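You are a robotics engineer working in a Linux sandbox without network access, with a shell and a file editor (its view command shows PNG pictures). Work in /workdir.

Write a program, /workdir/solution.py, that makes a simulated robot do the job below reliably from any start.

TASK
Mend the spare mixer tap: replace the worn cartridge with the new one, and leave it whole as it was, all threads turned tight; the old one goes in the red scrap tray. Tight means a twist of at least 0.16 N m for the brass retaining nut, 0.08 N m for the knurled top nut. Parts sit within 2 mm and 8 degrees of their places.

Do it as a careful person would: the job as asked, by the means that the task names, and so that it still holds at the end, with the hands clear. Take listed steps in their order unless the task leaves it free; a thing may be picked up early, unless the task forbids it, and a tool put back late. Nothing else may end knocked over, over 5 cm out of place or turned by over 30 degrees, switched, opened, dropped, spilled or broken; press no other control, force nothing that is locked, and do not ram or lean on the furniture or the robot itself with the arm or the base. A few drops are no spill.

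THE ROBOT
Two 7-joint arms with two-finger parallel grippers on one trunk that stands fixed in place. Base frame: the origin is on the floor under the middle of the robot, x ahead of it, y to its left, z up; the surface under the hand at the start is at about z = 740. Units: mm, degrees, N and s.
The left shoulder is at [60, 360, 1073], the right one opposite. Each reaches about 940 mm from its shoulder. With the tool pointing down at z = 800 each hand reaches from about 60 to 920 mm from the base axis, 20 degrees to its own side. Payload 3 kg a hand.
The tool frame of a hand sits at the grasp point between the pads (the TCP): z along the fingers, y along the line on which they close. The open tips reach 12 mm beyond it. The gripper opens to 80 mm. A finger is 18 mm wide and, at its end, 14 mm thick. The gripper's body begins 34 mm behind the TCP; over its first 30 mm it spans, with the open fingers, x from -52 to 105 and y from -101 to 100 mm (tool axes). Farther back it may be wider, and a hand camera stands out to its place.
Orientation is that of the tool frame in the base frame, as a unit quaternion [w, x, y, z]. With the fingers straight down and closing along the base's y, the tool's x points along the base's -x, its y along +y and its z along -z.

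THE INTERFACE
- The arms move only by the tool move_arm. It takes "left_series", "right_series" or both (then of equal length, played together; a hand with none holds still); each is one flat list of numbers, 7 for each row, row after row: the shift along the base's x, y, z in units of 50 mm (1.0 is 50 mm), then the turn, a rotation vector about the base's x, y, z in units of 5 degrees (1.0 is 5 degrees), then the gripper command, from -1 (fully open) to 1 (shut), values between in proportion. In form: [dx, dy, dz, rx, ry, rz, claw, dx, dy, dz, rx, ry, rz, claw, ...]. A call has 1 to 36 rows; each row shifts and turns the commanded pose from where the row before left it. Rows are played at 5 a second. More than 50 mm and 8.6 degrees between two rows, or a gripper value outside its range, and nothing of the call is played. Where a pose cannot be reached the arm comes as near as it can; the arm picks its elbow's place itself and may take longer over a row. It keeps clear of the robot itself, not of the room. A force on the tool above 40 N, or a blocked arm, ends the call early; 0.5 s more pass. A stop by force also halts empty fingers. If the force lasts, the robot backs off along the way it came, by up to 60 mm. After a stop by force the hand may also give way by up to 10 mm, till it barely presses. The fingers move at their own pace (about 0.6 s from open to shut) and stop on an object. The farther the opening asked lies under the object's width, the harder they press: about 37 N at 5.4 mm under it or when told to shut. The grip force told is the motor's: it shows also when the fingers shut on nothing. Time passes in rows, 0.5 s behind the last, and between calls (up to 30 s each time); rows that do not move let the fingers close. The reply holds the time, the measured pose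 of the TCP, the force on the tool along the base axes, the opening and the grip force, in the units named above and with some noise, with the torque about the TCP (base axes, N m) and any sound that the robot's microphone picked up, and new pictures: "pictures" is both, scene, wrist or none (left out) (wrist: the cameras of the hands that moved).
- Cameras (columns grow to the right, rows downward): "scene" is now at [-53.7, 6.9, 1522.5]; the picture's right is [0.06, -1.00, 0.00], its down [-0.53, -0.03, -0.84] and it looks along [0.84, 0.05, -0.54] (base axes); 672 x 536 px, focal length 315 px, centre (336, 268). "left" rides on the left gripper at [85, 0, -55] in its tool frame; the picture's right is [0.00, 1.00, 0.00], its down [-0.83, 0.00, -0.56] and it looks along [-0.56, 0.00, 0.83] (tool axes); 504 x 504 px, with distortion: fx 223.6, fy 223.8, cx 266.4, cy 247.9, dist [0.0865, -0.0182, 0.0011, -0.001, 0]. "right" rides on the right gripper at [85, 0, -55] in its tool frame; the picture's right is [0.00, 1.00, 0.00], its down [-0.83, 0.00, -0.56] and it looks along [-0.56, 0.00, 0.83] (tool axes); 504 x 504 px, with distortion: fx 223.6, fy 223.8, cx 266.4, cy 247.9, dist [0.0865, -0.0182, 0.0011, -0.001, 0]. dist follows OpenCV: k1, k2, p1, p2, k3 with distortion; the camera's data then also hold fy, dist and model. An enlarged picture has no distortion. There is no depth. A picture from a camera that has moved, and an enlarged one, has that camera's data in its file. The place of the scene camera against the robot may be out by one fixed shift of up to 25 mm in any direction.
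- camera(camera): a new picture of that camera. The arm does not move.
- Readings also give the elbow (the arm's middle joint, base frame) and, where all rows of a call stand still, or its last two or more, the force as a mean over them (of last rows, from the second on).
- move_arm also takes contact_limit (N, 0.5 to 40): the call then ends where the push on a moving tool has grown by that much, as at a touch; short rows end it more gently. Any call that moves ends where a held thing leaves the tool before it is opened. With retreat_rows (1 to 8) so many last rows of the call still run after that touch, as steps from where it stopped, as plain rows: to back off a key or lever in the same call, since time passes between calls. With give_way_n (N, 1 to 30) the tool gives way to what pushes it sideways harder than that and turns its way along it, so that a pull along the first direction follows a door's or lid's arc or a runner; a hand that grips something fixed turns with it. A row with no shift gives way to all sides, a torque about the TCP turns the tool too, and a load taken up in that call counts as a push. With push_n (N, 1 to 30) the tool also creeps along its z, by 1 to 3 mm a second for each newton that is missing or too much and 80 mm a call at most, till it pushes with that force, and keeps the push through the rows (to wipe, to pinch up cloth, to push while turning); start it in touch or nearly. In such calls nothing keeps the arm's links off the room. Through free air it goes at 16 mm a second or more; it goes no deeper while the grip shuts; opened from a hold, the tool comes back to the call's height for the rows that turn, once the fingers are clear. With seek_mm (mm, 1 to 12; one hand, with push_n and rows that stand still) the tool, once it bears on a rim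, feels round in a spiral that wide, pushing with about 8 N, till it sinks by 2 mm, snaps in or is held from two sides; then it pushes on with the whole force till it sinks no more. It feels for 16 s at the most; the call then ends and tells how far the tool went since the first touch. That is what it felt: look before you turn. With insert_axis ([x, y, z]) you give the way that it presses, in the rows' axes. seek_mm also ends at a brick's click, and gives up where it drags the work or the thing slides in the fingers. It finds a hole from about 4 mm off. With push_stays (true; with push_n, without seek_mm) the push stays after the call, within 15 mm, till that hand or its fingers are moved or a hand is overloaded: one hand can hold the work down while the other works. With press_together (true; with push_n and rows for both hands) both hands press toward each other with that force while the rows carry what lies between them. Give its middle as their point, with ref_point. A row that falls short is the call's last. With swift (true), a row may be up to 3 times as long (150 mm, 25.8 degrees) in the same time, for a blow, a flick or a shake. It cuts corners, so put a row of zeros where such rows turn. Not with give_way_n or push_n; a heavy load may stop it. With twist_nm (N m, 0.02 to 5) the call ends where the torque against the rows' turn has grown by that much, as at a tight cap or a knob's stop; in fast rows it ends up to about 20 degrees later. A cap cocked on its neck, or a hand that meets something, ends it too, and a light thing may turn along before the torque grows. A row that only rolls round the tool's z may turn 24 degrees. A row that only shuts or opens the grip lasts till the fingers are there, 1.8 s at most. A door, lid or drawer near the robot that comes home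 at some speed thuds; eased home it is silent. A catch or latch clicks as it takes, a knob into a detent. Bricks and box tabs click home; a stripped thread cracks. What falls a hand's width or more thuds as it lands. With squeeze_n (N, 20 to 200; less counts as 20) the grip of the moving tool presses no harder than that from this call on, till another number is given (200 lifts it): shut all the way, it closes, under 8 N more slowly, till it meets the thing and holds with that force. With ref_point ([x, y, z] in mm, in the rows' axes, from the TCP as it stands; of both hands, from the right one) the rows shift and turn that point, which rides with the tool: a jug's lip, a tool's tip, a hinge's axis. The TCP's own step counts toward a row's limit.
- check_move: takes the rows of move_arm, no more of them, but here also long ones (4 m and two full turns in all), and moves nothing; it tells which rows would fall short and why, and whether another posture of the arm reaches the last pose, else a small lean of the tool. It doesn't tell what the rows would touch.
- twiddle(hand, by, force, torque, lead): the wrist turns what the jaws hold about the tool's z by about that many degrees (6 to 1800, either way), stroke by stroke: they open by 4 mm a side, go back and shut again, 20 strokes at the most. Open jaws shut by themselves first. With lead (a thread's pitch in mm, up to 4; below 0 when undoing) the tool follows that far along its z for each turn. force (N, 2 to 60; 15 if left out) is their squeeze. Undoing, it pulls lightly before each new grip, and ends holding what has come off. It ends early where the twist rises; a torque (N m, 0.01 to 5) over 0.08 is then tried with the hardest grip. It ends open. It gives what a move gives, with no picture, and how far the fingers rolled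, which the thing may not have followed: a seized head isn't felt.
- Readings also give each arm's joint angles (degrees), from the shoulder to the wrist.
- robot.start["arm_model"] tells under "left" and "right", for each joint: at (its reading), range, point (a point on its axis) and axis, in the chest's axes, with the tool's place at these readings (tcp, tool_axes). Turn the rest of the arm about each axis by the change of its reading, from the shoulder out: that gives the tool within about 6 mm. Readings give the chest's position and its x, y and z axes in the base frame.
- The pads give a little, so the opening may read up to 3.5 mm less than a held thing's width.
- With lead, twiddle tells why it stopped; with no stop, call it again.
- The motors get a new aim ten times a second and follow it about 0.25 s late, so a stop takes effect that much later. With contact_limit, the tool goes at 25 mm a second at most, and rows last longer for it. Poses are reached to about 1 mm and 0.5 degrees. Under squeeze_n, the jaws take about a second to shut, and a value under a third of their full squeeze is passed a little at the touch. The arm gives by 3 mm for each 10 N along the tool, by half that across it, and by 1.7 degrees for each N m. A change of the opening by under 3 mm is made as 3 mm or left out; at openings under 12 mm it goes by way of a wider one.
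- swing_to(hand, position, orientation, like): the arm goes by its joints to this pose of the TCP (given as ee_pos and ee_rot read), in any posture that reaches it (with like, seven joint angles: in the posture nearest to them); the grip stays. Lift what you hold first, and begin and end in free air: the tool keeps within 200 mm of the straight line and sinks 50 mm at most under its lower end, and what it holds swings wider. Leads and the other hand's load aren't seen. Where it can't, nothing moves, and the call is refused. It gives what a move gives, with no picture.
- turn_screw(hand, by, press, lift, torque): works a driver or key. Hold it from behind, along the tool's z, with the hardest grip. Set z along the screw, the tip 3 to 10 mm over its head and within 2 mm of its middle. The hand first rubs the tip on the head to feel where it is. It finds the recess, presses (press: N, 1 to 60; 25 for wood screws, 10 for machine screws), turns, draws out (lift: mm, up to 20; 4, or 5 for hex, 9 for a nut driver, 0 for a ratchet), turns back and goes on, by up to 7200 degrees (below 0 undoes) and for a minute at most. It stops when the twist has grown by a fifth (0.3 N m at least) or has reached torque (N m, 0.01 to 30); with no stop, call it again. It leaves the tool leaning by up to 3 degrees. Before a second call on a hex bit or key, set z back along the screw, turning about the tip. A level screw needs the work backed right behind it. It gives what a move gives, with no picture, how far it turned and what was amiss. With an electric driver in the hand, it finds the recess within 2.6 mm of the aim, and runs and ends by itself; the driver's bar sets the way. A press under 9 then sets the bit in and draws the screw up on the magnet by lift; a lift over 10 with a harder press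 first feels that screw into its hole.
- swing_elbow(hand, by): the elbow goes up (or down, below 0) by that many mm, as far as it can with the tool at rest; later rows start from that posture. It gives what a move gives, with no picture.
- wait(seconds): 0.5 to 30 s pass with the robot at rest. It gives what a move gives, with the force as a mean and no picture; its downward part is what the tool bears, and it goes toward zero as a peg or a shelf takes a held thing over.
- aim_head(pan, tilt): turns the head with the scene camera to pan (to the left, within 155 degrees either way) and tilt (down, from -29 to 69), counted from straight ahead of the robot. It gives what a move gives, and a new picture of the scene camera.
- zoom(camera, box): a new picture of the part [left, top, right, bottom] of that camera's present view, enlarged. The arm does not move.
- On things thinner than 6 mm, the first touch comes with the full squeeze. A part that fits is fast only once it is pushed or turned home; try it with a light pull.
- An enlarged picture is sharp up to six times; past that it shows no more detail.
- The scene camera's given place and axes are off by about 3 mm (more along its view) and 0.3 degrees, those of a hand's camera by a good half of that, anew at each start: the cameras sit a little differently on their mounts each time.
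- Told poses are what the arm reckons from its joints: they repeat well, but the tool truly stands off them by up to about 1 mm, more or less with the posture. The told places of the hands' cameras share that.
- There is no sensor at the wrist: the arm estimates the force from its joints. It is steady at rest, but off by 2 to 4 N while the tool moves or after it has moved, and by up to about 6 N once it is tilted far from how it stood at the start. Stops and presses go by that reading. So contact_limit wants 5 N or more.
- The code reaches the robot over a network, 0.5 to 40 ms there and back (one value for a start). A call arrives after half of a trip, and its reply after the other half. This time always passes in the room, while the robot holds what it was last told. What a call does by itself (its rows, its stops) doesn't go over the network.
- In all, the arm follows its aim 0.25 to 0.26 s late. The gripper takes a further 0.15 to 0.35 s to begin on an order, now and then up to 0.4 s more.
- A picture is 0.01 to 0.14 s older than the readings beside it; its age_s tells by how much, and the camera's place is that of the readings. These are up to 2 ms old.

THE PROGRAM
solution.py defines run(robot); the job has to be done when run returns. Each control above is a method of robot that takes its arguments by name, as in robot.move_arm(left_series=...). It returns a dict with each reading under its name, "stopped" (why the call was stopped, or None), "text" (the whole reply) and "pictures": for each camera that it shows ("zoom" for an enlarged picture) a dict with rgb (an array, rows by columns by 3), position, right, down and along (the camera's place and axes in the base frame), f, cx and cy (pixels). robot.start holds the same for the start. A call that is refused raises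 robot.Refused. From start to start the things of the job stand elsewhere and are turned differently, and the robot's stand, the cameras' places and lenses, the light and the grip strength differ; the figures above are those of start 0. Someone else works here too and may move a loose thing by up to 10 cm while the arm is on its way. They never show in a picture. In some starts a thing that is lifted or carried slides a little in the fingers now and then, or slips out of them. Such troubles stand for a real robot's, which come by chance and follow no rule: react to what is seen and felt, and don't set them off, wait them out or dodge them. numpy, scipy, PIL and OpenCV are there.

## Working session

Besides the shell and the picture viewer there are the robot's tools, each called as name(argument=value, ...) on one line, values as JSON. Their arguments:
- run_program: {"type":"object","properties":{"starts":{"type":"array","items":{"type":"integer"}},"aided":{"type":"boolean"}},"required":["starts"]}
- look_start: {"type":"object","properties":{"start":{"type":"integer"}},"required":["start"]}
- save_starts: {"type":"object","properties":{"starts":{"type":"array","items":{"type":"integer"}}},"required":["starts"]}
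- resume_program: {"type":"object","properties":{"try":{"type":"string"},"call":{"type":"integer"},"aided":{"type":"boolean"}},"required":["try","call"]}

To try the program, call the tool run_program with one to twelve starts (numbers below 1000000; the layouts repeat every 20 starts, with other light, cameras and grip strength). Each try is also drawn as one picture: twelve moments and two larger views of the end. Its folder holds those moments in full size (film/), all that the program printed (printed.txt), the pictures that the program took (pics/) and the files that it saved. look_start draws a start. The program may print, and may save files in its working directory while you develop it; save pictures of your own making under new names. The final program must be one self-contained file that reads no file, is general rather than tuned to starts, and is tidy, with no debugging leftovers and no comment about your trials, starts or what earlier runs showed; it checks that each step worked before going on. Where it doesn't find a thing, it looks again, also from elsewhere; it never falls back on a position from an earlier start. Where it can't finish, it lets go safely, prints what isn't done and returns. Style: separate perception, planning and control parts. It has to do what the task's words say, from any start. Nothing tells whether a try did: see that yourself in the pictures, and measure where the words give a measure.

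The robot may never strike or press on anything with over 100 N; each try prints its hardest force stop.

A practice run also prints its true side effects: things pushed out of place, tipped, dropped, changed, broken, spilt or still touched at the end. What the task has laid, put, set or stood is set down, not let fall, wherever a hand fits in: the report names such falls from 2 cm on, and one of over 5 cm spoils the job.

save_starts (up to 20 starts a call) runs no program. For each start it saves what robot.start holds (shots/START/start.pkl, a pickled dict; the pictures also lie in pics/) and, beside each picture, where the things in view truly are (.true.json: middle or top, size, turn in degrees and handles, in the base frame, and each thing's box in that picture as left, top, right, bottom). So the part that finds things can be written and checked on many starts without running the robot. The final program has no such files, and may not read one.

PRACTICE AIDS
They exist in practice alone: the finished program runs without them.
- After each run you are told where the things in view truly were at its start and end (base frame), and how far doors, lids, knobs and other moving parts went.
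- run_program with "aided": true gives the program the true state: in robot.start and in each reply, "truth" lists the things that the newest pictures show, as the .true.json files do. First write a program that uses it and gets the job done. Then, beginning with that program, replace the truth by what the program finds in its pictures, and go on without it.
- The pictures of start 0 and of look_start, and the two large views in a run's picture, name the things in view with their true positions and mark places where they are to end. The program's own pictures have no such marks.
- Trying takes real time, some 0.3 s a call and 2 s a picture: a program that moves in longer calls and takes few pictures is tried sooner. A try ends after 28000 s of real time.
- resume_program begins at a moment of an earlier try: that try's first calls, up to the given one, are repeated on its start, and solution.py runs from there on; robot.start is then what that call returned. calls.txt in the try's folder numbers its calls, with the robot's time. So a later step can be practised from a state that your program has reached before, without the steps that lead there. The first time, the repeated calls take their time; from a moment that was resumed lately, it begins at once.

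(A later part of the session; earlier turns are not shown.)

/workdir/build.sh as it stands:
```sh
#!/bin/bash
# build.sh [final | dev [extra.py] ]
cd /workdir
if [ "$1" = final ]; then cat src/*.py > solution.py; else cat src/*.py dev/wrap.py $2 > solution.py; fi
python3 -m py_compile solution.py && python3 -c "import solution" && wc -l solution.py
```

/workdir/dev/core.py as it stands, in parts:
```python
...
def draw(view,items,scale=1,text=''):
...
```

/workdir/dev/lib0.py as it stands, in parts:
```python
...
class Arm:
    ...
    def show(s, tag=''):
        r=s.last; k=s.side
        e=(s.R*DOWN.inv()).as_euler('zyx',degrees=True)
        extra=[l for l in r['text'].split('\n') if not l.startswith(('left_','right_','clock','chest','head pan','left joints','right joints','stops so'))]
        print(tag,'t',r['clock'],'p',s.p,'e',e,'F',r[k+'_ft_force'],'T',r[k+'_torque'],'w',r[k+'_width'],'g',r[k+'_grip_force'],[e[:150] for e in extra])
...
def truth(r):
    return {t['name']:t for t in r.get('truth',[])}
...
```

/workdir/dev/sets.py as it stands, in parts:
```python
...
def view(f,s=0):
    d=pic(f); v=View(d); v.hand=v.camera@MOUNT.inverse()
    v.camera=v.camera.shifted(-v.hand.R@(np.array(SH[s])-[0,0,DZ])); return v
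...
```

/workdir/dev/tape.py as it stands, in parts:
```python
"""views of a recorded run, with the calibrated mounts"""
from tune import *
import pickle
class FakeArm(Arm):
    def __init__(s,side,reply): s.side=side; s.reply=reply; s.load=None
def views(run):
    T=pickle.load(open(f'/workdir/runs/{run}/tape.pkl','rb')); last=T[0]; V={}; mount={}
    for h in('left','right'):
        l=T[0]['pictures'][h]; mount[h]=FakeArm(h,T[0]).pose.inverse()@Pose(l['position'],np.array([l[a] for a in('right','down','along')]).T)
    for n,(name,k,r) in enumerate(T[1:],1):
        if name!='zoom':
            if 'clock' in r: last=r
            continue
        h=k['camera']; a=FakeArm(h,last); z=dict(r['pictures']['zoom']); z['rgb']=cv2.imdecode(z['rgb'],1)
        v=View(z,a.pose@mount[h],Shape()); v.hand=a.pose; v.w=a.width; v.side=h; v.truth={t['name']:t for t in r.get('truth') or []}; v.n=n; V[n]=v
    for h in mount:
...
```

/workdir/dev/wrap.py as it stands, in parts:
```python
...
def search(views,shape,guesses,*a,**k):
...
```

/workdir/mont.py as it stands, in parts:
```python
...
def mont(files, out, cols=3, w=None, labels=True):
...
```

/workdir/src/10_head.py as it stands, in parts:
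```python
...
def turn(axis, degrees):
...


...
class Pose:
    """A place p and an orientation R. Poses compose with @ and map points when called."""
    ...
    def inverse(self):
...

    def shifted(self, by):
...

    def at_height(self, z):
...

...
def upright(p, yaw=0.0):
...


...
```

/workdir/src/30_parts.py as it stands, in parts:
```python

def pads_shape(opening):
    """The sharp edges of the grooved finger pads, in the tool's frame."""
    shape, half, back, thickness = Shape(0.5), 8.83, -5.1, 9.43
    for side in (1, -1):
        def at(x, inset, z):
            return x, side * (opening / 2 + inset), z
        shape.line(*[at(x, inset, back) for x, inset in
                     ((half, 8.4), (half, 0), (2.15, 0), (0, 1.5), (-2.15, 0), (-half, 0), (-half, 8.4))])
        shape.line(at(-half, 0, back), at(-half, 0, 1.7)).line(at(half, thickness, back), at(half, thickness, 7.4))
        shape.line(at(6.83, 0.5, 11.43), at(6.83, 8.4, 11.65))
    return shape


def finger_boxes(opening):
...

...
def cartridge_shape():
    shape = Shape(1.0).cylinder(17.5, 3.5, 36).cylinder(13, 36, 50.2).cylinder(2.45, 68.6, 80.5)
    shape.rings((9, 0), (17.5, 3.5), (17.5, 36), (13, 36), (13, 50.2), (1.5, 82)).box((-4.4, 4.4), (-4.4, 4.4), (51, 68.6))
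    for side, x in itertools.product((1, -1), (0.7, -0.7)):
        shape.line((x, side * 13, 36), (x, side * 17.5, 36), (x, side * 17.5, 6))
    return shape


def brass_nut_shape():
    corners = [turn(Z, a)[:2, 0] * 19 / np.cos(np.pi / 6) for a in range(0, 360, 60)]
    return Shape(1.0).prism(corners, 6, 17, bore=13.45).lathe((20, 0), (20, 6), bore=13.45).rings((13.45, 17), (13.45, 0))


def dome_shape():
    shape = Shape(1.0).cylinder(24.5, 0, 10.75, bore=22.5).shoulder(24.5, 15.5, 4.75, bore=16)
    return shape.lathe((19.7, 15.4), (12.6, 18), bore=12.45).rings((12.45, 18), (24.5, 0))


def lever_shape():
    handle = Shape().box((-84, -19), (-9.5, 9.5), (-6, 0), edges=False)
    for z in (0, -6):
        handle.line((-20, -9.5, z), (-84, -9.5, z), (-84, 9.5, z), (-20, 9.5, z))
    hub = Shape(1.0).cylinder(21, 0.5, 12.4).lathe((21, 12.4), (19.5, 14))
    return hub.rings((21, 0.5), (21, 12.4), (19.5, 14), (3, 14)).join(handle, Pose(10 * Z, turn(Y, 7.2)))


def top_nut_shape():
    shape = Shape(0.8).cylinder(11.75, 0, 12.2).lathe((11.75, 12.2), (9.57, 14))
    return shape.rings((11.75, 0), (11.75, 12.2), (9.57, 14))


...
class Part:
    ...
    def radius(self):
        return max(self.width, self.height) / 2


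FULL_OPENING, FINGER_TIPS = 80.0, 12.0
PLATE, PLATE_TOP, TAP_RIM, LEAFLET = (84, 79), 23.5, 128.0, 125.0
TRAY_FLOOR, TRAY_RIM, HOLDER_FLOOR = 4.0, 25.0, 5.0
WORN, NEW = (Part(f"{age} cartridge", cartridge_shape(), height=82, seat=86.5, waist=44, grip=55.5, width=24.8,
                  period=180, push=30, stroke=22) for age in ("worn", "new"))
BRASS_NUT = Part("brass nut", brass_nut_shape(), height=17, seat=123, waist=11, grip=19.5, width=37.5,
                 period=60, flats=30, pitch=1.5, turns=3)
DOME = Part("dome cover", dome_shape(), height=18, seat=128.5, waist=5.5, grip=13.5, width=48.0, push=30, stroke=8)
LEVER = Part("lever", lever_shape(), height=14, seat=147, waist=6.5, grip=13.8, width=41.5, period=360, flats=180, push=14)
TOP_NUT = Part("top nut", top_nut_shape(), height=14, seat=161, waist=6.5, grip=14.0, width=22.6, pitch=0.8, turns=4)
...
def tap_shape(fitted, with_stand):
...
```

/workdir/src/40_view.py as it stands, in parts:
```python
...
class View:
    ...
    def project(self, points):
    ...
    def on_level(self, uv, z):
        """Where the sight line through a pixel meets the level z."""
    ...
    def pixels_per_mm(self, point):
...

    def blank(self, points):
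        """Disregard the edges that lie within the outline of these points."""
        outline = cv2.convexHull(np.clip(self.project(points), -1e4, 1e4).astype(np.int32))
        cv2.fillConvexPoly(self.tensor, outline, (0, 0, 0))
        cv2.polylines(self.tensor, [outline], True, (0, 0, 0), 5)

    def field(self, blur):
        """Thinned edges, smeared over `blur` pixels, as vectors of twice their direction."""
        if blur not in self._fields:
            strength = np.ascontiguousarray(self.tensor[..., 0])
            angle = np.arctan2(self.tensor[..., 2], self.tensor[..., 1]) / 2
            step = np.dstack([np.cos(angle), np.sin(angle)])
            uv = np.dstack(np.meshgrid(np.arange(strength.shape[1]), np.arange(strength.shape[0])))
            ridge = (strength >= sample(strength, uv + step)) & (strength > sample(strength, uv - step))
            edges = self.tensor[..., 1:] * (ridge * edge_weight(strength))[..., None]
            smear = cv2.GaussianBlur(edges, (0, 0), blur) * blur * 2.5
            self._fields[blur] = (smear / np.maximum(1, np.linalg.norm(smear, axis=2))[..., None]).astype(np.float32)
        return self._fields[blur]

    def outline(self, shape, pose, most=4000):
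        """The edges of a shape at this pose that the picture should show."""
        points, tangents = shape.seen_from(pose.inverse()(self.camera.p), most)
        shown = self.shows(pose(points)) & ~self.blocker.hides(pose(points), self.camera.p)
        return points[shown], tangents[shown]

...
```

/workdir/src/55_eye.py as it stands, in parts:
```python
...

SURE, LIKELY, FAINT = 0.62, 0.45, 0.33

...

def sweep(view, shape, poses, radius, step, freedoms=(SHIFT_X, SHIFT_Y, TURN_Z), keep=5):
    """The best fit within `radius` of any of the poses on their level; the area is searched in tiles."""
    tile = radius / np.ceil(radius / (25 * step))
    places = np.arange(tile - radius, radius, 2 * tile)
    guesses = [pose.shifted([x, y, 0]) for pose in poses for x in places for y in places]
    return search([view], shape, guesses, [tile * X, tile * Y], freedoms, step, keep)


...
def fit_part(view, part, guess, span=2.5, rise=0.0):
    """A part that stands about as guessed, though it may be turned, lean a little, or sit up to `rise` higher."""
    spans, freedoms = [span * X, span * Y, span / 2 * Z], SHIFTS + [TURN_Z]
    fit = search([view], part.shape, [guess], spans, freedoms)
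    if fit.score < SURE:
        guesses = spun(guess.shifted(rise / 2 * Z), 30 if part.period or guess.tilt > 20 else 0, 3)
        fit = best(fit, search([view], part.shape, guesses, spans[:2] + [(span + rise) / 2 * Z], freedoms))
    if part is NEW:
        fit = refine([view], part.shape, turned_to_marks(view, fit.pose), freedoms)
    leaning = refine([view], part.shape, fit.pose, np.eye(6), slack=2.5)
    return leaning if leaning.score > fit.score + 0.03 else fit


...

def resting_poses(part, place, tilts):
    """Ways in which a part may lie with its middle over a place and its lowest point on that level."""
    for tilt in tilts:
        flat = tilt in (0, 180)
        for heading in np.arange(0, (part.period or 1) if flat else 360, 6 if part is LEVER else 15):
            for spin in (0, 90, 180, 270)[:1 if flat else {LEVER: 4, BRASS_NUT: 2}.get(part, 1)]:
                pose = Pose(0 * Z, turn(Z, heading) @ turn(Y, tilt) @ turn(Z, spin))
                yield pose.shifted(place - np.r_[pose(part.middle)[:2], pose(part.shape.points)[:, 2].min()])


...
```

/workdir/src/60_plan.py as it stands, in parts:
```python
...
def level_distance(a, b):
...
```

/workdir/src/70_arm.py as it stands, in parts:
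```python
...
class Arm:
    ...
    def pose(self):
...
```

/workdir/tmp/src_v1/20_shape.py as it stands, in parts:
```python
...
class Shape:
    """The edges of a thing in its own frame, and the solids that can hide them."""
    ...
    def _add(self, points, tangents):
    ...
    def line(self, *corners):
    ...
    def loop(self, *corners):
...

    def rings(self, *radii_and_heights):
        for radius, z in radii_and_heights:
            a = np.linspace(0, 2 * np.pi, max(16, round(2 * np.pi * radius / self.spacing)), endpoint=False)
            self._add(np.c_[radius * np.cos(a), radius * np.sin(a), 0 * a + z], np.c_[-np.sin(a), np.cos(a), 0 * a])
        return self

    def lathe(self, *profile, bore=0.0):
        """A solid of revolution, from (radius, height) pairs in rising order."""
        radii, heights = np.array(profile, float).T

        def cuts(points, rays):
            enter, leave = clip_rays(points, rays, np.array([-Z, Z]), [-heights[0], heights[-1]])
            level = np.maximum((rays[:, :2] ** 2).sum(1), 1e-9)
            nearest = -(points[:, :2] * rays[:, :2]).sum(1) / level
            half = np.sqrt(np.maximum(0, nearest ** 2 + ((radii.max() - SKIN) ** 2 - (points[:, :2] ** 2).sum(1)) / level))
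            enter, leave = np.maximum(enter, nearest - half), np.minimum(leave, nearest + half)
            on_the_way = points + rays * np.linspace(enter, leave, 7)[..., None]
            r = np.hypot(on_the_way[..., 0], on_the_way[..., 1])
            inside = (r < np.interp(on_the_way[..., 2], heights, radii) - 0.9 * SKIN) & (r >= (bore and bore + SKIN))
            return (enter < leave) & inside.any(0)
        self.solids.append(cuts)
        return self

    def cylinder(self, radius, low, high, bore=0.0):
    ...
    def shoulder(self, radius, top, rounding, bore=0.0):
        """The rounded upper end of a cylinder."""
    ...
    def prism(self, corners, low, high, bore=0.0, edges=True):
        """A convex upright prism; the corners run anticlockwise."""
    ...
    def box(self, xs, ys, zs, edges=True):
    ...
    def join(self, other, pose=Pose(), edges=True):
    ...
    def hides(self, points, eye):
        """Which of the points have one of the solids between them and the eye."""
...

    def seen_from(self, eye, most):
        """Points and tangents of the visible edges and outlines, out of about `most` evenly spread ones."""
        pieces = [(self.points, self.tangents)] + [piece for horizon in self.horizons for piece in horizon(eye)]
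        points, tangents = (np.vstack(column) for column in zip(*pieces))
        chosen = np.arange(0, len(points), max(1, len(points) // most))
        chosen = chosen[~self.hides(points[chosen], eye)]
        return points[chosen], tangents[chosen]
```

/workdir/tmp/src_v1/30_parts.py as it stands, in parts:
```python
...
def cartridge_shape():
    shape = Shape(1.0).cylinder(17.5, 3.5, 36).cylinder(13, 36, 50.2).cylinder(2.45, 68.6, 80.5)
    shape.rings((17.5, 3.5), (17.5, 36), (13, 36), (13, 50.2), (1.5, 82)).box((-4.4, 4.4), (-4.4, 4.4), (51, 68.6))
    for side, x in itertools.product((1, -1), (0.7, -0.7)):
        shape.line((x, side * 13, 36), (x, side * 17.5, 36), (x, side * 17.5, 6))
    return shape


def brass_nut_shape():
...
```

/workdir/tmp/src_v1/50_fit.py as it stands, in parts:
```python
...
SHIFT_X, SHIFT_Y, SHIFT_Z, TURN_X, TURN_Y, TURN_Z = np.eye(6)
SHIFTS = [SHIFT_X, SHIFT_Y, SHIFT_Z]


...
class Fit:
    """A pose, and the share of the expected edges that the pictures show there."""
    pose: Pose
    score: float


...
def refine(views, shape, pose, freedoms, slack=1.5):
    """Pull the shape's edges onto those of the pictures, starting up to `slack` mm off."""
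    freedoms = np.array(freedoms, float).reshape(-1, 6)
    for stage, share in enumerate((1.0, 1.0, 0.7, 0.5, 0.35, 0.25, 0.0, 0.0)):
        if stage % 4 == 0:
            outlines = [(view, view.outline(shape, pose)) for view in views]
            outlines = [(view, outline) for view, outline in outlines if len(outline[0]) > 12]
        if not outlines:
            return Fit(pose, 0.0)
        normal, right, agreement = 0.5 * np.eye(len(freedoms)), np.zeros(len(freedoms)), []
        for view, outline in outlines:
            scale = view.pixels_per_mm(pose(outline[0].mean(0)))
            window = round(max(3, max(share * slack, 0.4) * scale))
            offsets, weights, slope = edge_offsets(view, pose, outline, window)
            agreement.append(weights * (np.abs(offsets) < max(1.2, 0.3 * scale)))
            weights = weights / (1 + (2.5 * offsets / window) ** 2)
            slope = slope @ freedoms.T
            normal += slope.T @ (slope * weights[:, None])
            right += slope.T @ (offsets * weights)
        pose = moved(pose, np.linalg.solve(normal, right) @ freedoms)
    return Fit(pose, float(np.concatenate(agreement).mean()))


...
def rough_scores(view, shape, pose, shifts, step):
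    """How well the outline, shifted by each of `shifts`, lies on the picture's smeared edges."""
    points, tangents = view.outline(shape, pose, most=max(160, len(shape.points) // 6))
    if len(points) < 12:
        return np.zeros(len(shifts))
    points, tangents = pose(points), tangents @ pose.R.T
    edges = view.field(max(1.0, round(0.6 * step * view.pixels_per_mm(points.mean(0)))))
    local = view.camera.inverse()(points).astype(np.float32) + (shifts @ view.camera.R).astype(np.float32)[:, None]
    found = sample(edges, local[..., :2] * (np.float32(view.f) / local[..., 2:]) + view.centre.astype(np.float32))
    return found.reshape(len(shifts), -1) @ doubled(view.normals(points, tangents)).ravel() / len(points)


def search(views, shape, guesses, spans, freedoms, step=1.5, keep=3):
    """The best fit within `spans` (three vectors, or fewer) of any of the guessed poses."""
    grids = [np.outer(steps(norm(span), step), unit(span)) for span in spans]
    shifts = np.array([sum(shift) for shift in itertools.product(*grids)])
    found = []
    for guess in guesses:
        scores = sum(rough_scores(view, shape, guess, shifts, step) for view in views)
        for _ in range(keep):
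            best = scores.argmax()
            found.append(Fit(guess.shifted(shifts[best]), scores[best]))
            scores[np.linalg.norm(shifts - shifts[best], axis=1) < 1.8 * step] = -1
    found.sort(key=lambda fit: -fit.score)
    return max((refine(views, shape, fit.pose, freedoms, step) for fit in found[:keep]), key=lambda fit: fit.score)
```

```bash
cd /workdir && grep -l check_move runs/*/calls.txt; grep -rh -i -m2 'would\|falls\? short' runs/*/printed.txt runs/*/log.txt | sort -u | head -5 | cut -c1-300; python3 - <<'E'
import pickle,numpy as np
T=pickle.load(open('/workdir/runs/029_start1/tape.pkl','rb')); print(T[0]['arm_model']['left']['range']); print([l for l in T[1][2]['text'].split('\n') if not l.startswith(('left_','right_','chest'))], T[1][2]['right_joint angles'],T[6][2]['left_joint angles'])
for s in (0,4,5,7,9):
    T=pickle.load(open(f'/workdir/runs/026_start{s}/tape.pkl','rb'))
    for h in('left','right'):
        J=np.array([r[h+'_joint angles'] for n,k,r in T[1:] if 'clock' in r]); print(s,h,J.min(0).round(),J.max(0).round(),J[-1].round())
E
cat > dev/x.py <<'E'
def _run(robot):
    for rows in ([1,0,0,0,0,0,-1],[0,0,4,0,0,30,-1,8,0,0,0,0,0,-1],[0,0,0,0,0,0,-1,0,-10,0,0,0,0,-1]):
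        r=robot.check_move(left_series=[float(x) for x in rows]); print({k:v for k,v in r.items()})
E
./build.sh dev dev/x.py
```

```text
runs/003_start0/calls.txt
go t 284.4 p [737.  -20.6 914.7] e [80.19 -0.73  0.91] F [-4.0, -4.4, 3.4] T [0.38, -0.27, -0.03] w 80.0 g 0.2 ['right hand out of reach, approached as far as the arm can: row 11 (row 11: the arm would meet the other arm; short by 10.0 mm and 2.0 degrees)', 'stops so far: 2, the hardest at 80 N']
left hand would fall short: row 2, 4, 5, 6 (row 2: the arm is stretched; short by 11.0 mm and 0.0 degrees; no clear posture reaches the last pose from here; it does with the tool turned by [0.0, -30.0, 0.0] degrees about the base axes)
{'stopped': None, 'text': 'left hand would fall short: row 3, 5 (row 3: the arm is stretched; short by 4.0 mm and 0.0 degrees; no clear posture reaches the last pose from here; it does with the tool turned by [0.0, -30.0, 0.0] degrees about the base axes)', 'left hand would fall short': 'row 3, 5 (r
[[-164.0, 164.0], [-99.0, 99.0], [-164.0, 164.0], [6.0, 174.0], [-164.0, 164.0], [-33.0, 179.0], [-209.0, 119.0]]
['clock: 436.9', 'head pan, tilt: [5.9, 41.8]'] [-22.1, -31.9, 12.0, 152.4, 7.5, 59.4, -15.9] [-20.3, -31.8, 10.4, 152.5, 6.6, 59.2, -15.0]
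0 left [  -3.  -32.  -12.   25.  -27.   24. -190.] [ 31.  70.  28. 153.  10.  86. 103.] [ -3. -32.  -7. 153.  -4.  59.  -6.]
0 right [ -4. -32. -11.  53.  -6.  36.  -6.] [ 25.  66.   7. 153.   1.  66.  38.] [ -4. -32.  -6. 153.  -4.  58.  -6.]
4 left [ -29.  -33.  -12.   24.  -34.   23. -191.] [ 36.  71.  37. 153. 108.  89. 100.] [-18. -32.   8. 153.   5.  59. -14.]
4 right [ -9. -42. -40.  59. -28.  37. -61.] [ 54.  64.  14. 153. 112.  82.  55.] [ 34. -41. -40. 151. -28.  65.  14.]
5 left [  -0.  -32.  -12.   43.  -30.   24. -187.] [ 30.  66.  32. 153.   6.  78. 104.] [  3. -32. -12. 152.  -7.  59.  -4.]
5 right [ -7. -32.  -5. 101. -12.  36.  -8.] [ 20.  39.  13. 153.   3.  75.  40.] [ -7. -31.  -2. 153.  -1.  59.  -6.]
7 left [ -16.  -33.  -18.   93.  -35.   10. -181.] [ 41.  43.  47. 153.  13.  60. 102.] [  6. -32. -14. 153.  -9.  59.  -2.]
7 right [ -2. -32. -12. 101.  -8.  22.  -6.] [ 24.  40.  10. 153.   1.  60.  40.] [ -2. -32.  -7. 153.  -4.  59.  -6.]
9 left [ -23.  -32.  -16.   60.  -22.    8. -128.] [ 28.  63.  31. 153.  13.  61.  96.] [ -2. -32.  -7. 153.  -4.  59.  -6.]
9 right [  8. -33. -19. 110. -11.  45.  -5.] [ 37.   4.   6. 153.   1.  62.  42.] [  8. -33. -17. 153. -10.  59.  -1.]
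1523 solution.py
```

resume_program(try="028_start1", call=252)

```text
start 1: the program ran to its end; ended at 431 s after 3 calls; force stops 0; side effects: bt dome is still touched; picture: runs/030_start1/film.png
truly, at the start (base frame, mm): spare mixer tap middle [723.0, 177.0, 799.0], turned -83.0 degrees; new cartridge middle [703.0, 431.0, 781.0], turned -87.0 degrees; tap lever middle [702.0, 174.0, 892.0], turned -83.0 degrees; dome cover middle [734.0, 178.0, 872.0], turned -83.0 degrees; knurled top nut middle [734.0, 178.0, 902.0], turned -83.0 degrees; red scrap tray top [751.0, -114.0, 739.0], turned -81.0 degrees; scrap tray middle [751.0, -114.0, 747.0], turned -81.0 degrees; spares tray middle [703.0, 431.0, 744.0], turned -87.0 degrees
truly, at the end (base frame, mm): spare mixer tap middle [723.0, 177.0, 799.0], turned -83.0 degrees; new cartridge middle [703.0, 431.0, 781.0], turned -87.0 degrees; tap lever middle [459.0, 89.0, 742.0], turned -48.0 degrees; brass retaining nut middle [597.0, -80.0, 744.0], turned -11.0 degrees; dome cover middle [533.0, 148.0, 944.0], turned 21.0 degrees; knurled top nut middle [620.0, 60.0, 742.0], turned -4.0 degrees; worn cartridge middle [751.0, -114.0, 780.0], turned -83.0 degrees; red scrap tray top [751.0, -114.0, 739.0], turned -81.0 degrees; spares tray middle [703.0, 431.0, 744.0], turned -87.0 degrees; scrap tray middle [751.0, -114.0, 747.0], turned -81.0 degrees; leaflet middle [956.0, 204.0, 868.0], turned -83.0 degrees
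{'stopped': None, 'text': 'every row is in reach', 'every row is in reach': '', 'pictures': {}}
{'stopped': None, 'text': 'left hand would fall short: row 1, 2 (row 1: joint 1, 7 at its end (1 is at the shoulder); short by 44.0 mm and 33.0 degrees; no clear posture reaches the last pose from here; it does with the tool turned by [8.0, -29.0, 0.0] degrees about the base axes)', 'left hand would fall short': 'row 1, 2 (row 1: joint 1, 7 at its end (1 is at the shoulder); short by 44.0 mm and 33.0 degrees; no clear posture reaches the last pose from here; it does with the tool turned by [8.0, -29.0, 0.0] degrees about the base axes)', 'pictures': {}}
{'stopped': None, 'text': 'left hand would fall short: row 2 (row 2: the arm would meet the other arm; short by 247.0 mm and 0.0 degrees; no clear posture reaches the last pose from here)', 'left hand would fall short': 'row 2 (row 2: the arm would meet the other arm; short by 247.0 mm and 0.0 degrees; no clear posture reaches the last pose from here)', 'pictures': {}}
```

```bash
cd /workdir && cat > dev/u3.py <<'E'
from tape import *
V=views('029_start1'); q=Pose([440.846,-54.277,1022.636],turn([-68.989,67.774,68.755],1)); vs=[V[28],V[31]]
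f=search(vs,NEW.shape,[q],[3*X,3*Y,3*Z],SHIFTS,1); print(f.score)
mont([draw(v,[(NEW.shape,f.pose)]) for v in vs]+[V[n].rgb for n in(54,57,60,66,72,75)],'/workdir/tmp/m.png',4,420)
E
cd dev; python3 u3.py
```

```text
0.6590327620506287
```

View /workdir/tmp/m.png

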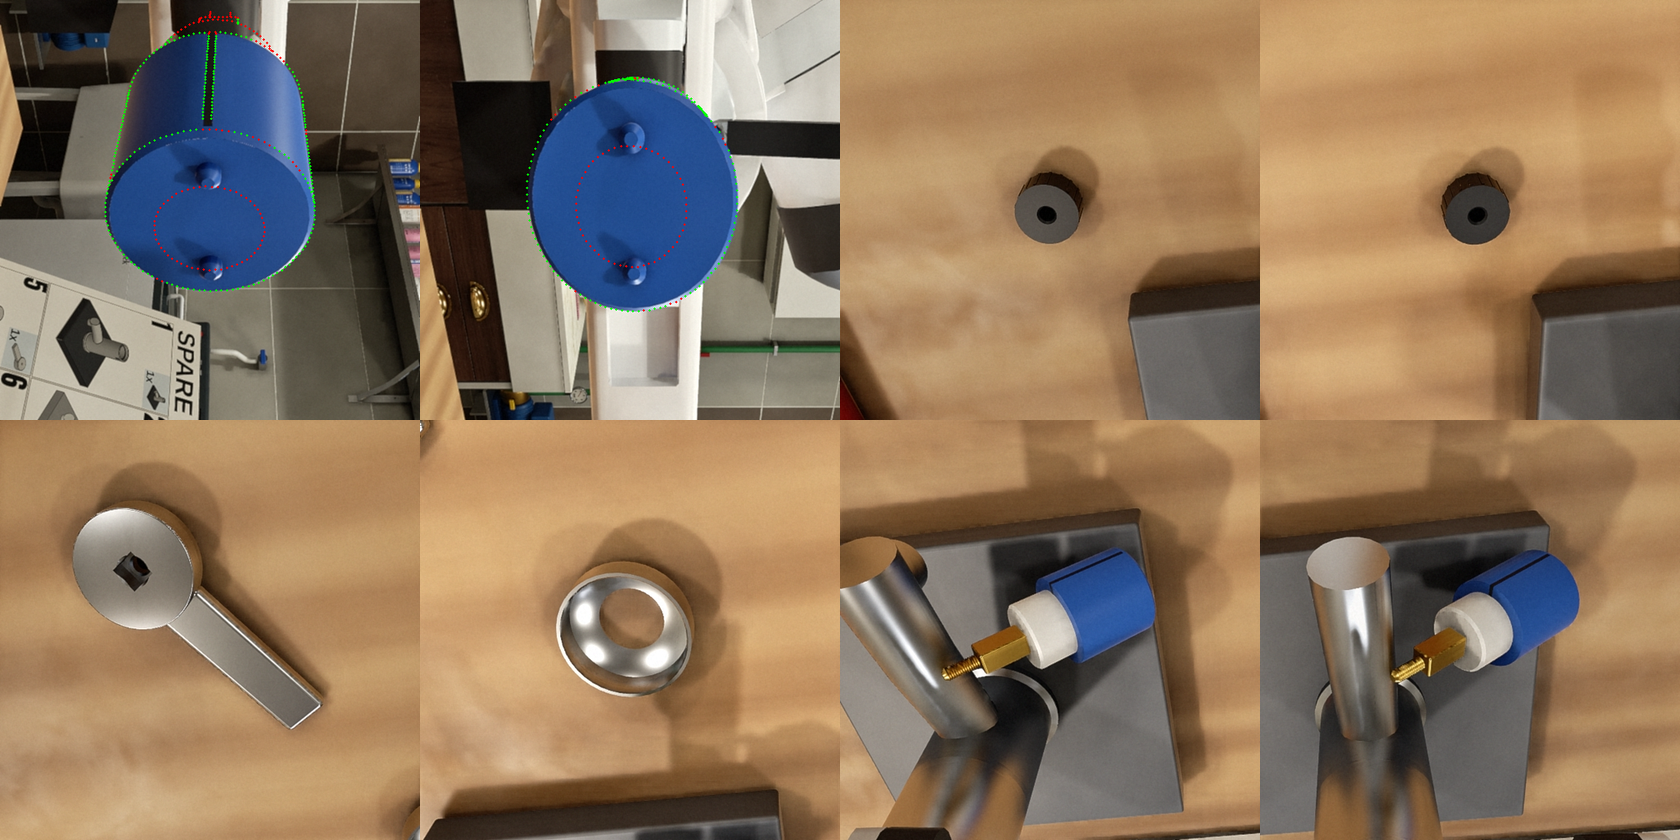

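```bash
cd /workdir && cp -r src tmp/src_v2 && cat > dev/ed.py <<'E'
def edit(path,*pairs):
    path='/workdir/'+path; s=open(path).read()
    for a,b in zip(pairs[::2],pairs[1::2]):
        if isinstance(a,tuple):
            assert s.count(a[0])==1,(s.count(a[0]),a[0]); i=s.index(a[0]); j=s.index(a[1],i) if a[1] else len(s); s=s[:i]+b+s[j:]
        else:
            assert s.count(a)==1,(s.count(a),a); s=s.replace(a,b)
    open(path,'w').write(s)
E
python3 - <<'E'
import sys; sys.path.insert(0,'dev')
from ed import edit
edit('src/20_shape.py',
('    def seen_from','def pads_shape') if False else '''    def seen_from(self, eye, most):
        """Points and tangents of the visible edges and outlines, out of about `most` evenly spread ones."""''',
'''    def seen_from(self, eye, stride=1):
        """Points and tangents of the edges and outlines that the thing does not hide itself."""''',
'''        chosen = np.arange(0, len(points), max(1, len(points) // most))
''','''        chosen = np.arange(0, len(points), stride)
''')
edit('src/30_parts.py',
'''    shape.rings((9, 0), (17.5, 3.5), (17.5, 36), (13, 36), (13, 50.2), (1.5, 82)).box((-4.4, 4.4), (-4.4, 4.4), (51, 68.6))
    for side, x in itertools.product((1, -1), (0.7, -0.7)):
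        shape.line((x, side * 13, 36), (x, side * 17.5, 36), (x, side * 17.5, 6))
''','''    shape.rings((17.5, 3.5), (17.5, 36), (13, 36), (13, 50.2), (1.5, 82)).box((-4.4, 4.4), (-4.4, 4.4), (51, 68.6))
    for side in (1, -1):
        shape.line((-2.5, side * 10.5, 2.5), (-1.4, side * 10.5, 0), (1.4, side * 10.5, 0), (2.5, side * 10.5, 2.5))
        for x in (0.7, -0.7):
            shape.line((x, side * 13, 36), (x, side * 17.5, 36), (x, side * 17.5, 6))
''',
'''    return Shape(1.0).prism(corners, 6, 17, bore=13.45).lathe((20, 0), (20, 6), bore=13.45).rings((13.45, 17), (13.45, 0))
''','''    shape = Shape(1.0).prism(corners, 6, 17, bore=13.45).lathe((19.3, 0), (20, 1), (20, 6), bore=13.45)
    return shape.rings((13.45, 17), (13.45, 0.7)).rings((19.3, 0), (14.3, 0), from_below=True)
''',
'''    shape = Shape(1.0).cylinder(24.5, 0, 10.75, bore=22.5).shoulder(24.5, 15.5, 4.75, bore=16)
    return shape.lathe((19.7, 15.4), (12.6, 18), bore=12.45).rings((12.45, 18), (24.5, 0))
''','''    shape = Shape(1.0).cylinder(24.5, 0, 10.75, bore=23.15).shoulder(24.5, 15.5, 4.75, bore=22.5)
    shape.lathe((22.5, 14.5), (19.7, 15.5), bore=16).lathe((19.7, 15.4), (12.6, 18), bore=12.45)
    return shape.rings((12.45, 18), (24.5, 0)).rings((23.15, 0), (22.5, 12.4), from_below=True)
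''',
'''    hub = Shape(1.0).cylinder(21, 0.5, 12.4).lathe((21, 12.4), (19.5, 14))
''','''    hub = Shape(1.0).cylinder(21, 0.5, 12.4).lathe((21, 12.4), (19.5, 14))
    hub.loop((4.8, 4.8, 0), (-4.8, 4.8, 0), (-4.8, -4.8, 0), (4.8, -4.8, 0))
''',
'''shape.rings((11.75, 0), (11.75, 12.2), (9.57, 14))''','''shape.rings((3.7, 0), (11.75, 0), (11.75, 12.2), (9.57, 14))''',
'''        return max(self.width, self.height) / 2
''','''        return max(self.width, self.height) / 2

    @property
    def centroid(self):
        return self.shape.points.mean(0)

    @property
    def length(self):
        return np.ptp(self.shape.points, axis=0).max()
''',
'waist=44','waist=49',
'period=180, push=30, stroke=22)','period=180, push=30, stroke=30)')
edit('src/20_shape.py',
('    def rings','    def lathe'),'''    def rings(self, *radii_and_heights, from_below=False):
        for radius, z in radii_and_heights:
            a = np.linspace(0, 2 * np.pi, max(16, round(2 * np.pi * radius / self.spacing)), endpoint=False)
            ring = np.c_[radius * np.cos(a), radius * np.sin(a), 0 * a + z], np.c_[-np.sin(a), np.cos(a), 0 * a]
            if from_below:
                self.horizons.append(lambda eye, ring=ring: [ring] if eye[2] < 0 else [])
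            else:
                self._add(*ring)
        return self

''')
edit('src/40_view.py',
('    def blank','    def field'),'''    def erase(self, shape, pose):
        """Disregard the edges that a known thing accounts for."""
        points, tangents = self.outline(shape, pose)
        for ends in zip(*(self.project(pose(points + side * tangents)).round().astype(int).tolist() for side in (1.5, -1.5))):
            cv2.line(self.tensor, *ends, (0, 0, 0), 6)

''',
'''    def outline(self, shape, pose, most=4000):''','''    def outline(self, shape, pose, stride=1):''',
'''(self.camera.p), most)''','''(self.camera.p), stride)''')
edit('src/50_fit.py',
'''    """A pose, and the share of the expected edges that the pictures show there."""
    pose: Pose
    score: float
''','''    """A pose, how many edge points the pictures should show there, and the share of them that they do show."""
    pose: Pose
    score: float
    count: int = 0

    @property
    def evidence(self):
        return (self.score - 0.25) * self.count


def best(*fits):
    return max(fits, key=lambda fit: fit.evidence)
''',
'''    return Fit(pose, float(np.concatenate(agreement).mean()))''','''    agreement = np.concatenate(agreement)
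    return Fit(pose, float(agreement.mean()), len(agreement))''',
'''view.outline(shape, pose, most=max(160, len(shape.points) // 6))''','''view.outline(shape, pose, int(np.clip(len(shape.points) // 160, 2, 6)))''',
'''.ravel() / len(points)''','''.ravel() / (len(points) + 30)''',
'''    return max((refine(views, shape, fit.pose, freedoms, step) for fit in found[:keep]), key=lambda fit: fit.score)''',
'''    return best(*(refine(views, shape, fit.pose, freedoms, step) for fit in found[:keep]))''',
'''SHIFTS = [SHIFT_X, SHIFT_Y, SHIFT_Z]
''','''SHIFTS, ANYHOW = [SHIFT_X, SHIFT_Y, SHIFT_Z], np.eye(6)
SURE, LIKELY, FAINT = 0.62, 0.45, 0.33
''')
edit('src/55_eye.py',
('SURE, LIKELY, FAINT = ','def sweep'),'',
('def resting_poses',None),'''def attitudes(part, tilts, step):
    """Orientations at these tilts, about `step` degrees apart, without those that look alike."""
    for tilt in tilts:
        headings = np.linspace(0, 360, max(1, round(360 * np.sin(np.radians(tilt)) / step)), endpoint=False)
        spins = np.arange(0, part.period or 1, 60 if part.period == 180 else step)
        yield from (turn(Z, heading) @ turn(Y, tilt) @ turn(Z, spin) for heading in headings for spin in spins)


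def fit_stray(views, part, place, levels):
    """A part that lies anyhow near a place: flat on one of the levels, or else leaning on something."""
    def centred(R):
        return Pose(place - R @ part.centroid, R)

    def resting(R, level):
        return centred(R).at_height(level - (part.shape.points @ R[2]).min())

    def attempt(guesses, depth, step):
        fit = search(views, part.shape, guesses, [30 * X, 30 * Y, depth * Z], ANYHOW, step, keep=6)
        spins = np.arange(0, 180, 15) if part.period == 180 else [0]
        return best(*(refine(views, part.shape, fit.pose @ upright(0 * Z, spin), ANYHOW, 2.5) for spin in spins))

    long = part.length > 60
    fit = best(*(attempt([resting(R, level) for R in attitudes(part, [tilt], 6 if long else 12) for level in levels], 2, 2)
                 for tilt in (0, 90, 180) if (part, tilt) != (LEVER, 90)))
    if fit.score < SURE:
        leans = list(attitudes(part, range(15, 180, 15), 15))
        fit = best(fit, attempt([centred(R).shifted(z * Z) for R in leans for z in (-18, 18)], 16, 4))
    whole = sum(len(part.shape.seen_from(fit.pose.inverse()(view.camera.p))[0]) for view in views)
    return Fit(fit.pose, fit.score * min(1.0, fit.count / (0.6 * whole)), fit.count)


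def changes(before, now, table, known):
    """Places on the table, each with its weight, at which a picture differs from an earlier one from the same pose.
    What lies within the outline of one of the known sets of points is left out."""
    corners = np.float32(now.middle * [(0.5, 0.5), (1.5, 0.5), (1.5, 1.5), (0.5, 1.5)])
    warp = cv2.getPerspectiveTransform(np.float32([before.project(now.on_level(uv, table)) for uv in corners]), corners)
    old = cv2.warpPerspective(before.rgb, warp, now.rgb.shape[1::-1], borderMode=cv2.BORDER_REPLICATE)
    old, new = (cv2.GaussianBlur(np.log(rgb + np.float32(25)), (0, 0), 0.8) for rgb in (old, now.rgb))
    new -= cv2.medianBlur(np.clip(128.5 + 128 * (new - old), 0, 255).astype(np.uint8), 61) / np.float32(128) - 1
    near = np.ones((3, 3))
    change = np.clip(np.maximum(new - cv2.dilate(old, near), cv2.erode(old, near) - new).max(2) / 0.12 - 1, 0, 1)
    change = cv2.morphologyEx(change, cv2.MORPH_OPEN, near)
    for points in known:
        outline = cv2.convexHull(np.clip(now.project(points), -1e4, 1e4).astype(np.int32))
        cv2.polylines(cv2.fillConvexPoly(change, outline, 0), [outline], True, 0, 11)
    scale = now.pixels_per_mm(now.on_level(now.middle, table))
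    density = cv2.GaussianBlur(change, (0, 0), 18 * scale)
    peaks = np.argwhere((density > 0.02) & (density == cv2.dilate(density, np.ones((round(50 * scale),) * 2))))
    places = [(density[row, column], now.on_level((column, row), table + 25)) for row, column in peaks]
    return [(weight, place) for weight, place in places if not now.blocker.hides(place[None], now.camera.p)[0]]
''',
'np.eye(6), slack=2.5','ANYHOW, slack=2.5')
E
cat > dev/u4.py <<'E'
from tape import *
import time
A=views('028_start1'); V=views('029_start1'); tap=upright([734.2,178.2,734.7],6.7)
old={TOP_NUT:upright([547.6,66.4,734.5],6.6),LEVER:upright([537.1,139.7,734.7],6.6),DOME:upright([523.9,259,734.6],6.7),BRASS_NUT:upright([555,-8.8,735],7.2),NEW:upright([702.6,431.9,739.7],2.8)}
C=[]
for a,b in((12,39),(13,40),(15,42),(16,43)):
    v=V[b]; known=[q(p.shape.points) for p,q in old.items()]+[v.hand(list(itertools.product(*bx))) for bx in finger_boxes(80)]
    c=changes(A[a],v,734.7,known); C+=c; print([(round(float(w),2),p[:2].round().tolist()) for w,p in c])
ims=[]
for part,name,ns in((BRASS_NUT,'brass retaining nut',(48,51)),(TOP_NUT,'knurled top nut',(54,57)),(LEVER,'tap lever',(60,63)),(DOME,'dome cover',(66,69)),(NEW,'new cartridge',(72,75))):
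    vs=[V[n] for n in ns]; T=vs[0].truth[name]; place=max((c for c in C if level_distance(c[1],T['centre'])<45),key=lambda c:c[0])[1]
    for v in vs: v.erase(tap_shape({},True),tap); v.blocker.join(tap_shape({},True),tap)
    t=time.time(); f=fit_stray(vs,part,place+(20*Z if part is NEW else 0),[734.7,734.7+23.5]); print(name,round(f.score,2),f.pose(part.middle),round(f.pose.tilt),T['centre'],T['tilt'],place,round(time.time()-t,1))
    g=search(vs,part.shape,[f.pose@Pose(part.height*Z,turn(X,180))],[3*X,3*Y,3*Z],ANYHOW); print('   flipped',round(g.score,2),round(g.evidence),round(f.evidence))
    ims.append(draw(vs[0],[(part.shape,f.pose)]))
W=views('026_start5'); vs=[W[125],W[128]]; f=fit_stray(vs,WORN,np.array([610,-40,773.]),[748]); print(f.score,f.pose(WORN.middle),f.pose.tilt); ims.append(draw(vs[0],[(WORN.shape,f.pose)]))
mont(ims,'/workdir/tmp/m.png',3,504)
E
cd dev; python3 u4.py
```

```text
Traceback (most recent call last):
  File "/workdir/dev/u4.py", line 3, in <module>
    A=views('028_start1'); V=views('029_start1'); tap=upright([734.2,178.2,734.7],6.7)
  File "/workdir/dev/tape.py", line 18, in views
    f=search(vs[:2],pads_shape(vs[0].w),[vs[0].hand],[7*X,7*Y,7*Z],SHIFTS,.8); m=f.pose.inverse()@vs[0].camera
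  File "/workdir/src/50_fit.py", line 92, in search
    return best(*(refine(views, shape, fit.pose, freedoms, step) for fit in found[:keep]))
TypeError: 'numpy.int64' object is not callable
```

View /workdir/tmp/m.png

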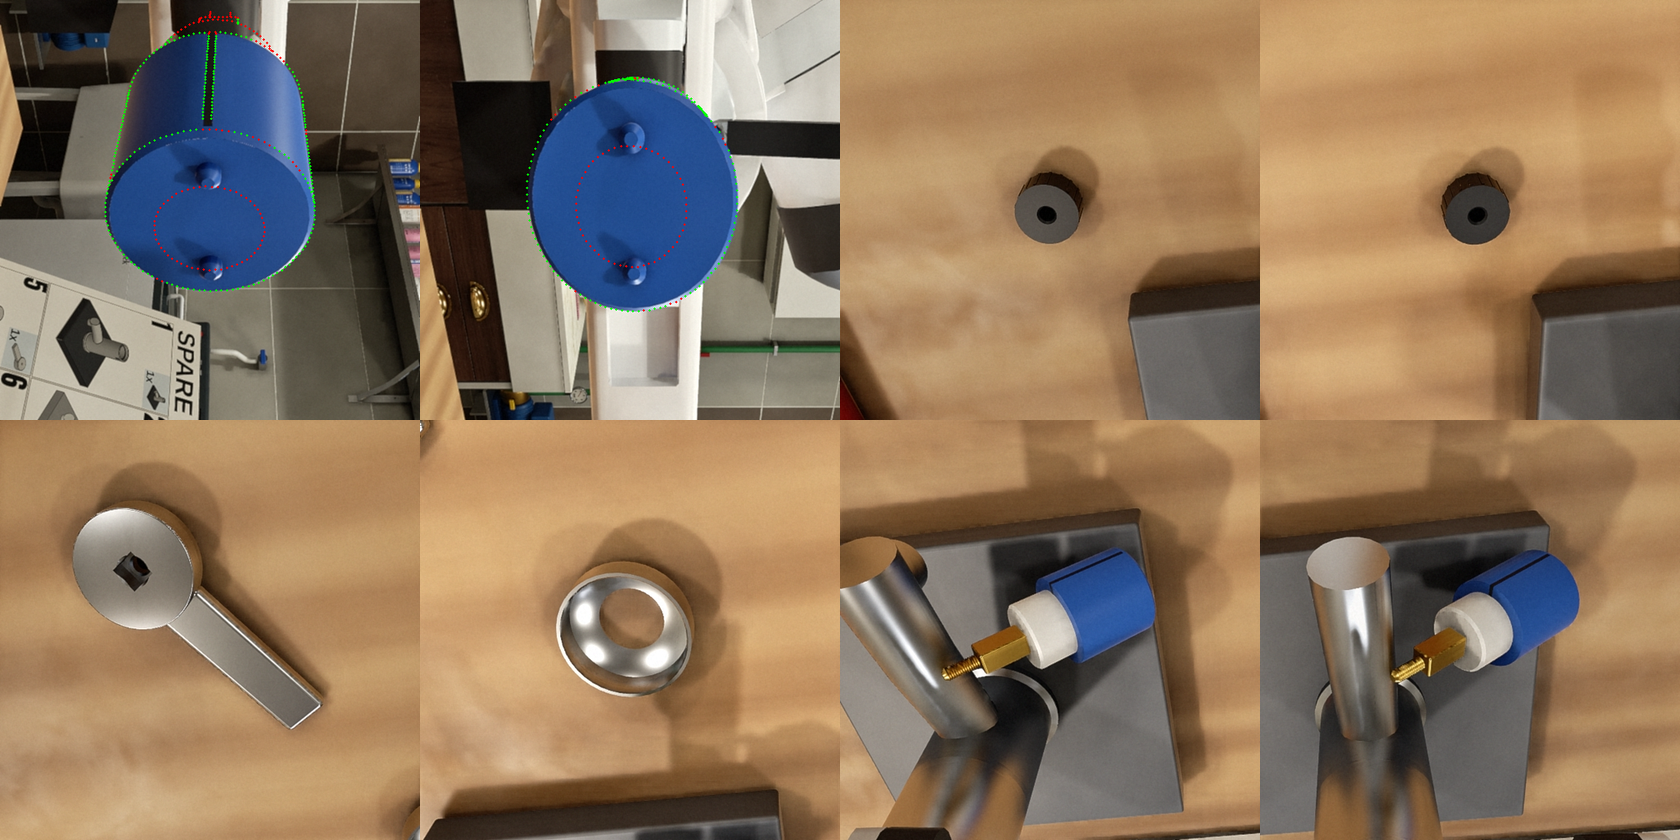

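```bash
cd /workdir && sed -i 's/best = scores.argmax()/top = scores.argmax()/; s/shifts\[best\]/shifts[top]/g; s/scores\[best\]/scores[top]/' src/50_fit.py && cd dev && python3 u4.py
```

```text
[(0.83, [435.0, 86.0]), (0.07, [520.0, 52.0]), (0.81, [552.0, 204.0]), (0.81, [593.0, -69.0]), (0.46, [611.0, 79.0]), (0.04, [594.0, 842.0]), (0.75, [676.0, 218.0]), (0.06, [1089.0, 154.0]), (0.14, [1049.0, 482.0])]
[(0.78, [434.0, 86.0]), (0.15, [461.0, 158.0]), (0.02, [503.0, 288.0]), (0.14, [541.0, 28.0]), (0.67, [551.0, 202.0]), (0.41, [611.0, 78.0]), (0.15, [647.0, 128.0]), (0.78, [675.0, 217.0]), (0.07, [739.0, -4.0])]
[(0.12, [218.0, 233.0]), (0.11, [410.0, -147.0]), (0.86, [442.0, 65.0]), (0.75, [557.0, 183.0]), (0.72, [592.0, -76.0]), (0.41, [612.0, 58.0]), (0.63, [670.0, 245.0])]
[(0.76, [442.0, 64.0]), (0.04, [529.0, 3.0]), (0.03, [503.0, 264.0]), (0.65, [555.0, 184.0]), (0.69, [593.0, -76.0]), (0.37, [612.0, 57.0]), (0.64, [670.0, 245.0]), (0.03, [661.0, 347.0])]
brass retaining nut 0.87 [598.18 -79.5  743.6 ] 0 [597.0, -80.0, 744.0] 0 [593.01 -68.77 759.7 ] 7.8
   flipped 0.41 141 436
knurled top nut 0.83 [620.77  61.11 740.19] 180 [620.0, 60.0, 742.0] 180 [610.58  78.57 759.7 ] 1.6
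   flipped 0.6 170 232
tap lever 0.7 [435.92  68.31 742.93] 176 [459.0, 89.0, 742.0] 175 [441.5   65.22 759.7 ] 5.4
   flipped 0.44 187 350
dome cover 0.88 [560.94 190.49 743.72] 180 [560.0, 190.0, 744.0] 180 [552.3  203.61 759.7 ] 2.5
   flipped 0.58 160 625
new cartridge 0.74 [668.24 214.79 793.58] 53 [668.0, 214.0, 794.0] 54 [674.98 217.44 759.7 ] 30.6
   flipped 0.22 -24 542
0.5586546063423157 [604.24 -33.24 765.48] 89.83185071309369
```

```bash
cd /workdir && for s in 1 3 6 7 8; do python3 - $s <<'E'
import sys,re,numpy as np
R=[(float(m[1]),np.array(m[2].split(),float)) for m in re.finditer(r'measure_neck\S+ score (\S+) \[(.*?)\]',open(f'/workdir/runs/026_start{sys.argv[1]}/log.txt').read())]
c=np.median([p for s,p in R],0); print(c); print(' '.join(f'{s:.2f}:{p[0]-c[0]:+.1f},{p[2]-c[2]:+.1f}' for s,p in R))
E
done
```

```text
[734.57 178.4  734.35]
0.74:-0.4,-0.1 0.57:-0.7,+1.3 0.82:-0.1,-0.4 0.87:-0.6,+0.2 0.85:-0.2,+0.2 0.88:-0.4,+0.1 0.63:+0.9,-0.1 0.64:+0.7,-0.7 0.75:-0.0,+0.2 0.77:+0.0,+0.3 0.66:+0.2,-0.5 0.37:+1.0,-3.9 0.78:-0.2,-0.2 0.60:+0.2,+1.3 0.79:+0.1,+1.4 0.62:+0.5,-0.7
[744.9  189.43 735.41]
0.78:-0.2,+0.1 0.63:-0.3,+1.2 0.84:-0.0,-0.4 0.85:+0.0,+0.2 0.84:-0.0,+0.3 0.86:-0.0,+0.3 0.64:+0.3,+0.3 0.79:+0.5,+0.0 0.78:+0.0,+0.2 0.83:-0.1,-0.1 0.82:+0.2,-0.6 0.68:+1.7,-2.8 0.55:+0.0,-0.3 0.88:-0.1,-0.4 0.62:+0.3,-0.2
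[752.9   75.32 737.  ]
0.78:-0.4,-0.1 0.59:-0.5,+1.8 0.84:+0.1,-0.6 0.87:-0.1,+0.0 0.83:-0.4,+0.4 0.87:-0.2,+0.5 0.72:+0.3,+0.1 0.82:+0.2,-0.3 0.77:-0.0,+0.0 0.85:+0.0,+0.0 0.80:+0.2,-0.4 0.51:+2.2,-6.0 0.52:+0.2,-1.1 0.86:+0.3,-1.3 0.61:-0.3,+0.2
[684.2   99.79 745.61]
0.80:-0.1,-0.4 0.59:-0.3,+1.3 0.86:+0.0,-0.5 0.88:-0.1,-0.2 0.86:+0.0,+0.0 0.94:+0.0,+0.1 0.59:+0.2,+0.1 0.95:+0.0,+0.3 0.56:+0.1,+0.2 0.87:+0.1,+0.0 0.74:-0.0,-0.3 0.81:+0.0,-0.2 0.71:-0.0,-0.5 0.91:+2.7,-5.3 0.59:-0.5,+0.6 0.81:-0.3,+0.5 0.75:+0.3,-0.4
[697.74  69.65 744.32]
0.78:-0.2,-0.0 0.54:-0.1,+0.9 0.70:+0.4,-0.6 0.78:+0.0,+0.0 0.75:-0.1,+0.2 0.91:+0.0,+0.3 0.70:+0.3,+0.0 0.94:-0.0,+0.1 0.66:+0.4,-0.3 0.90:+0.1,-0.1 0.81:+0.1,+0.2 0.85:+0.0,-0.1 0.72:+0.3,-0.5 0.31:-0.9,-0.2 0.57:-0.2,+1.5 0.81:-0.4,-1.0 0.61:-0.0,+0.0
```

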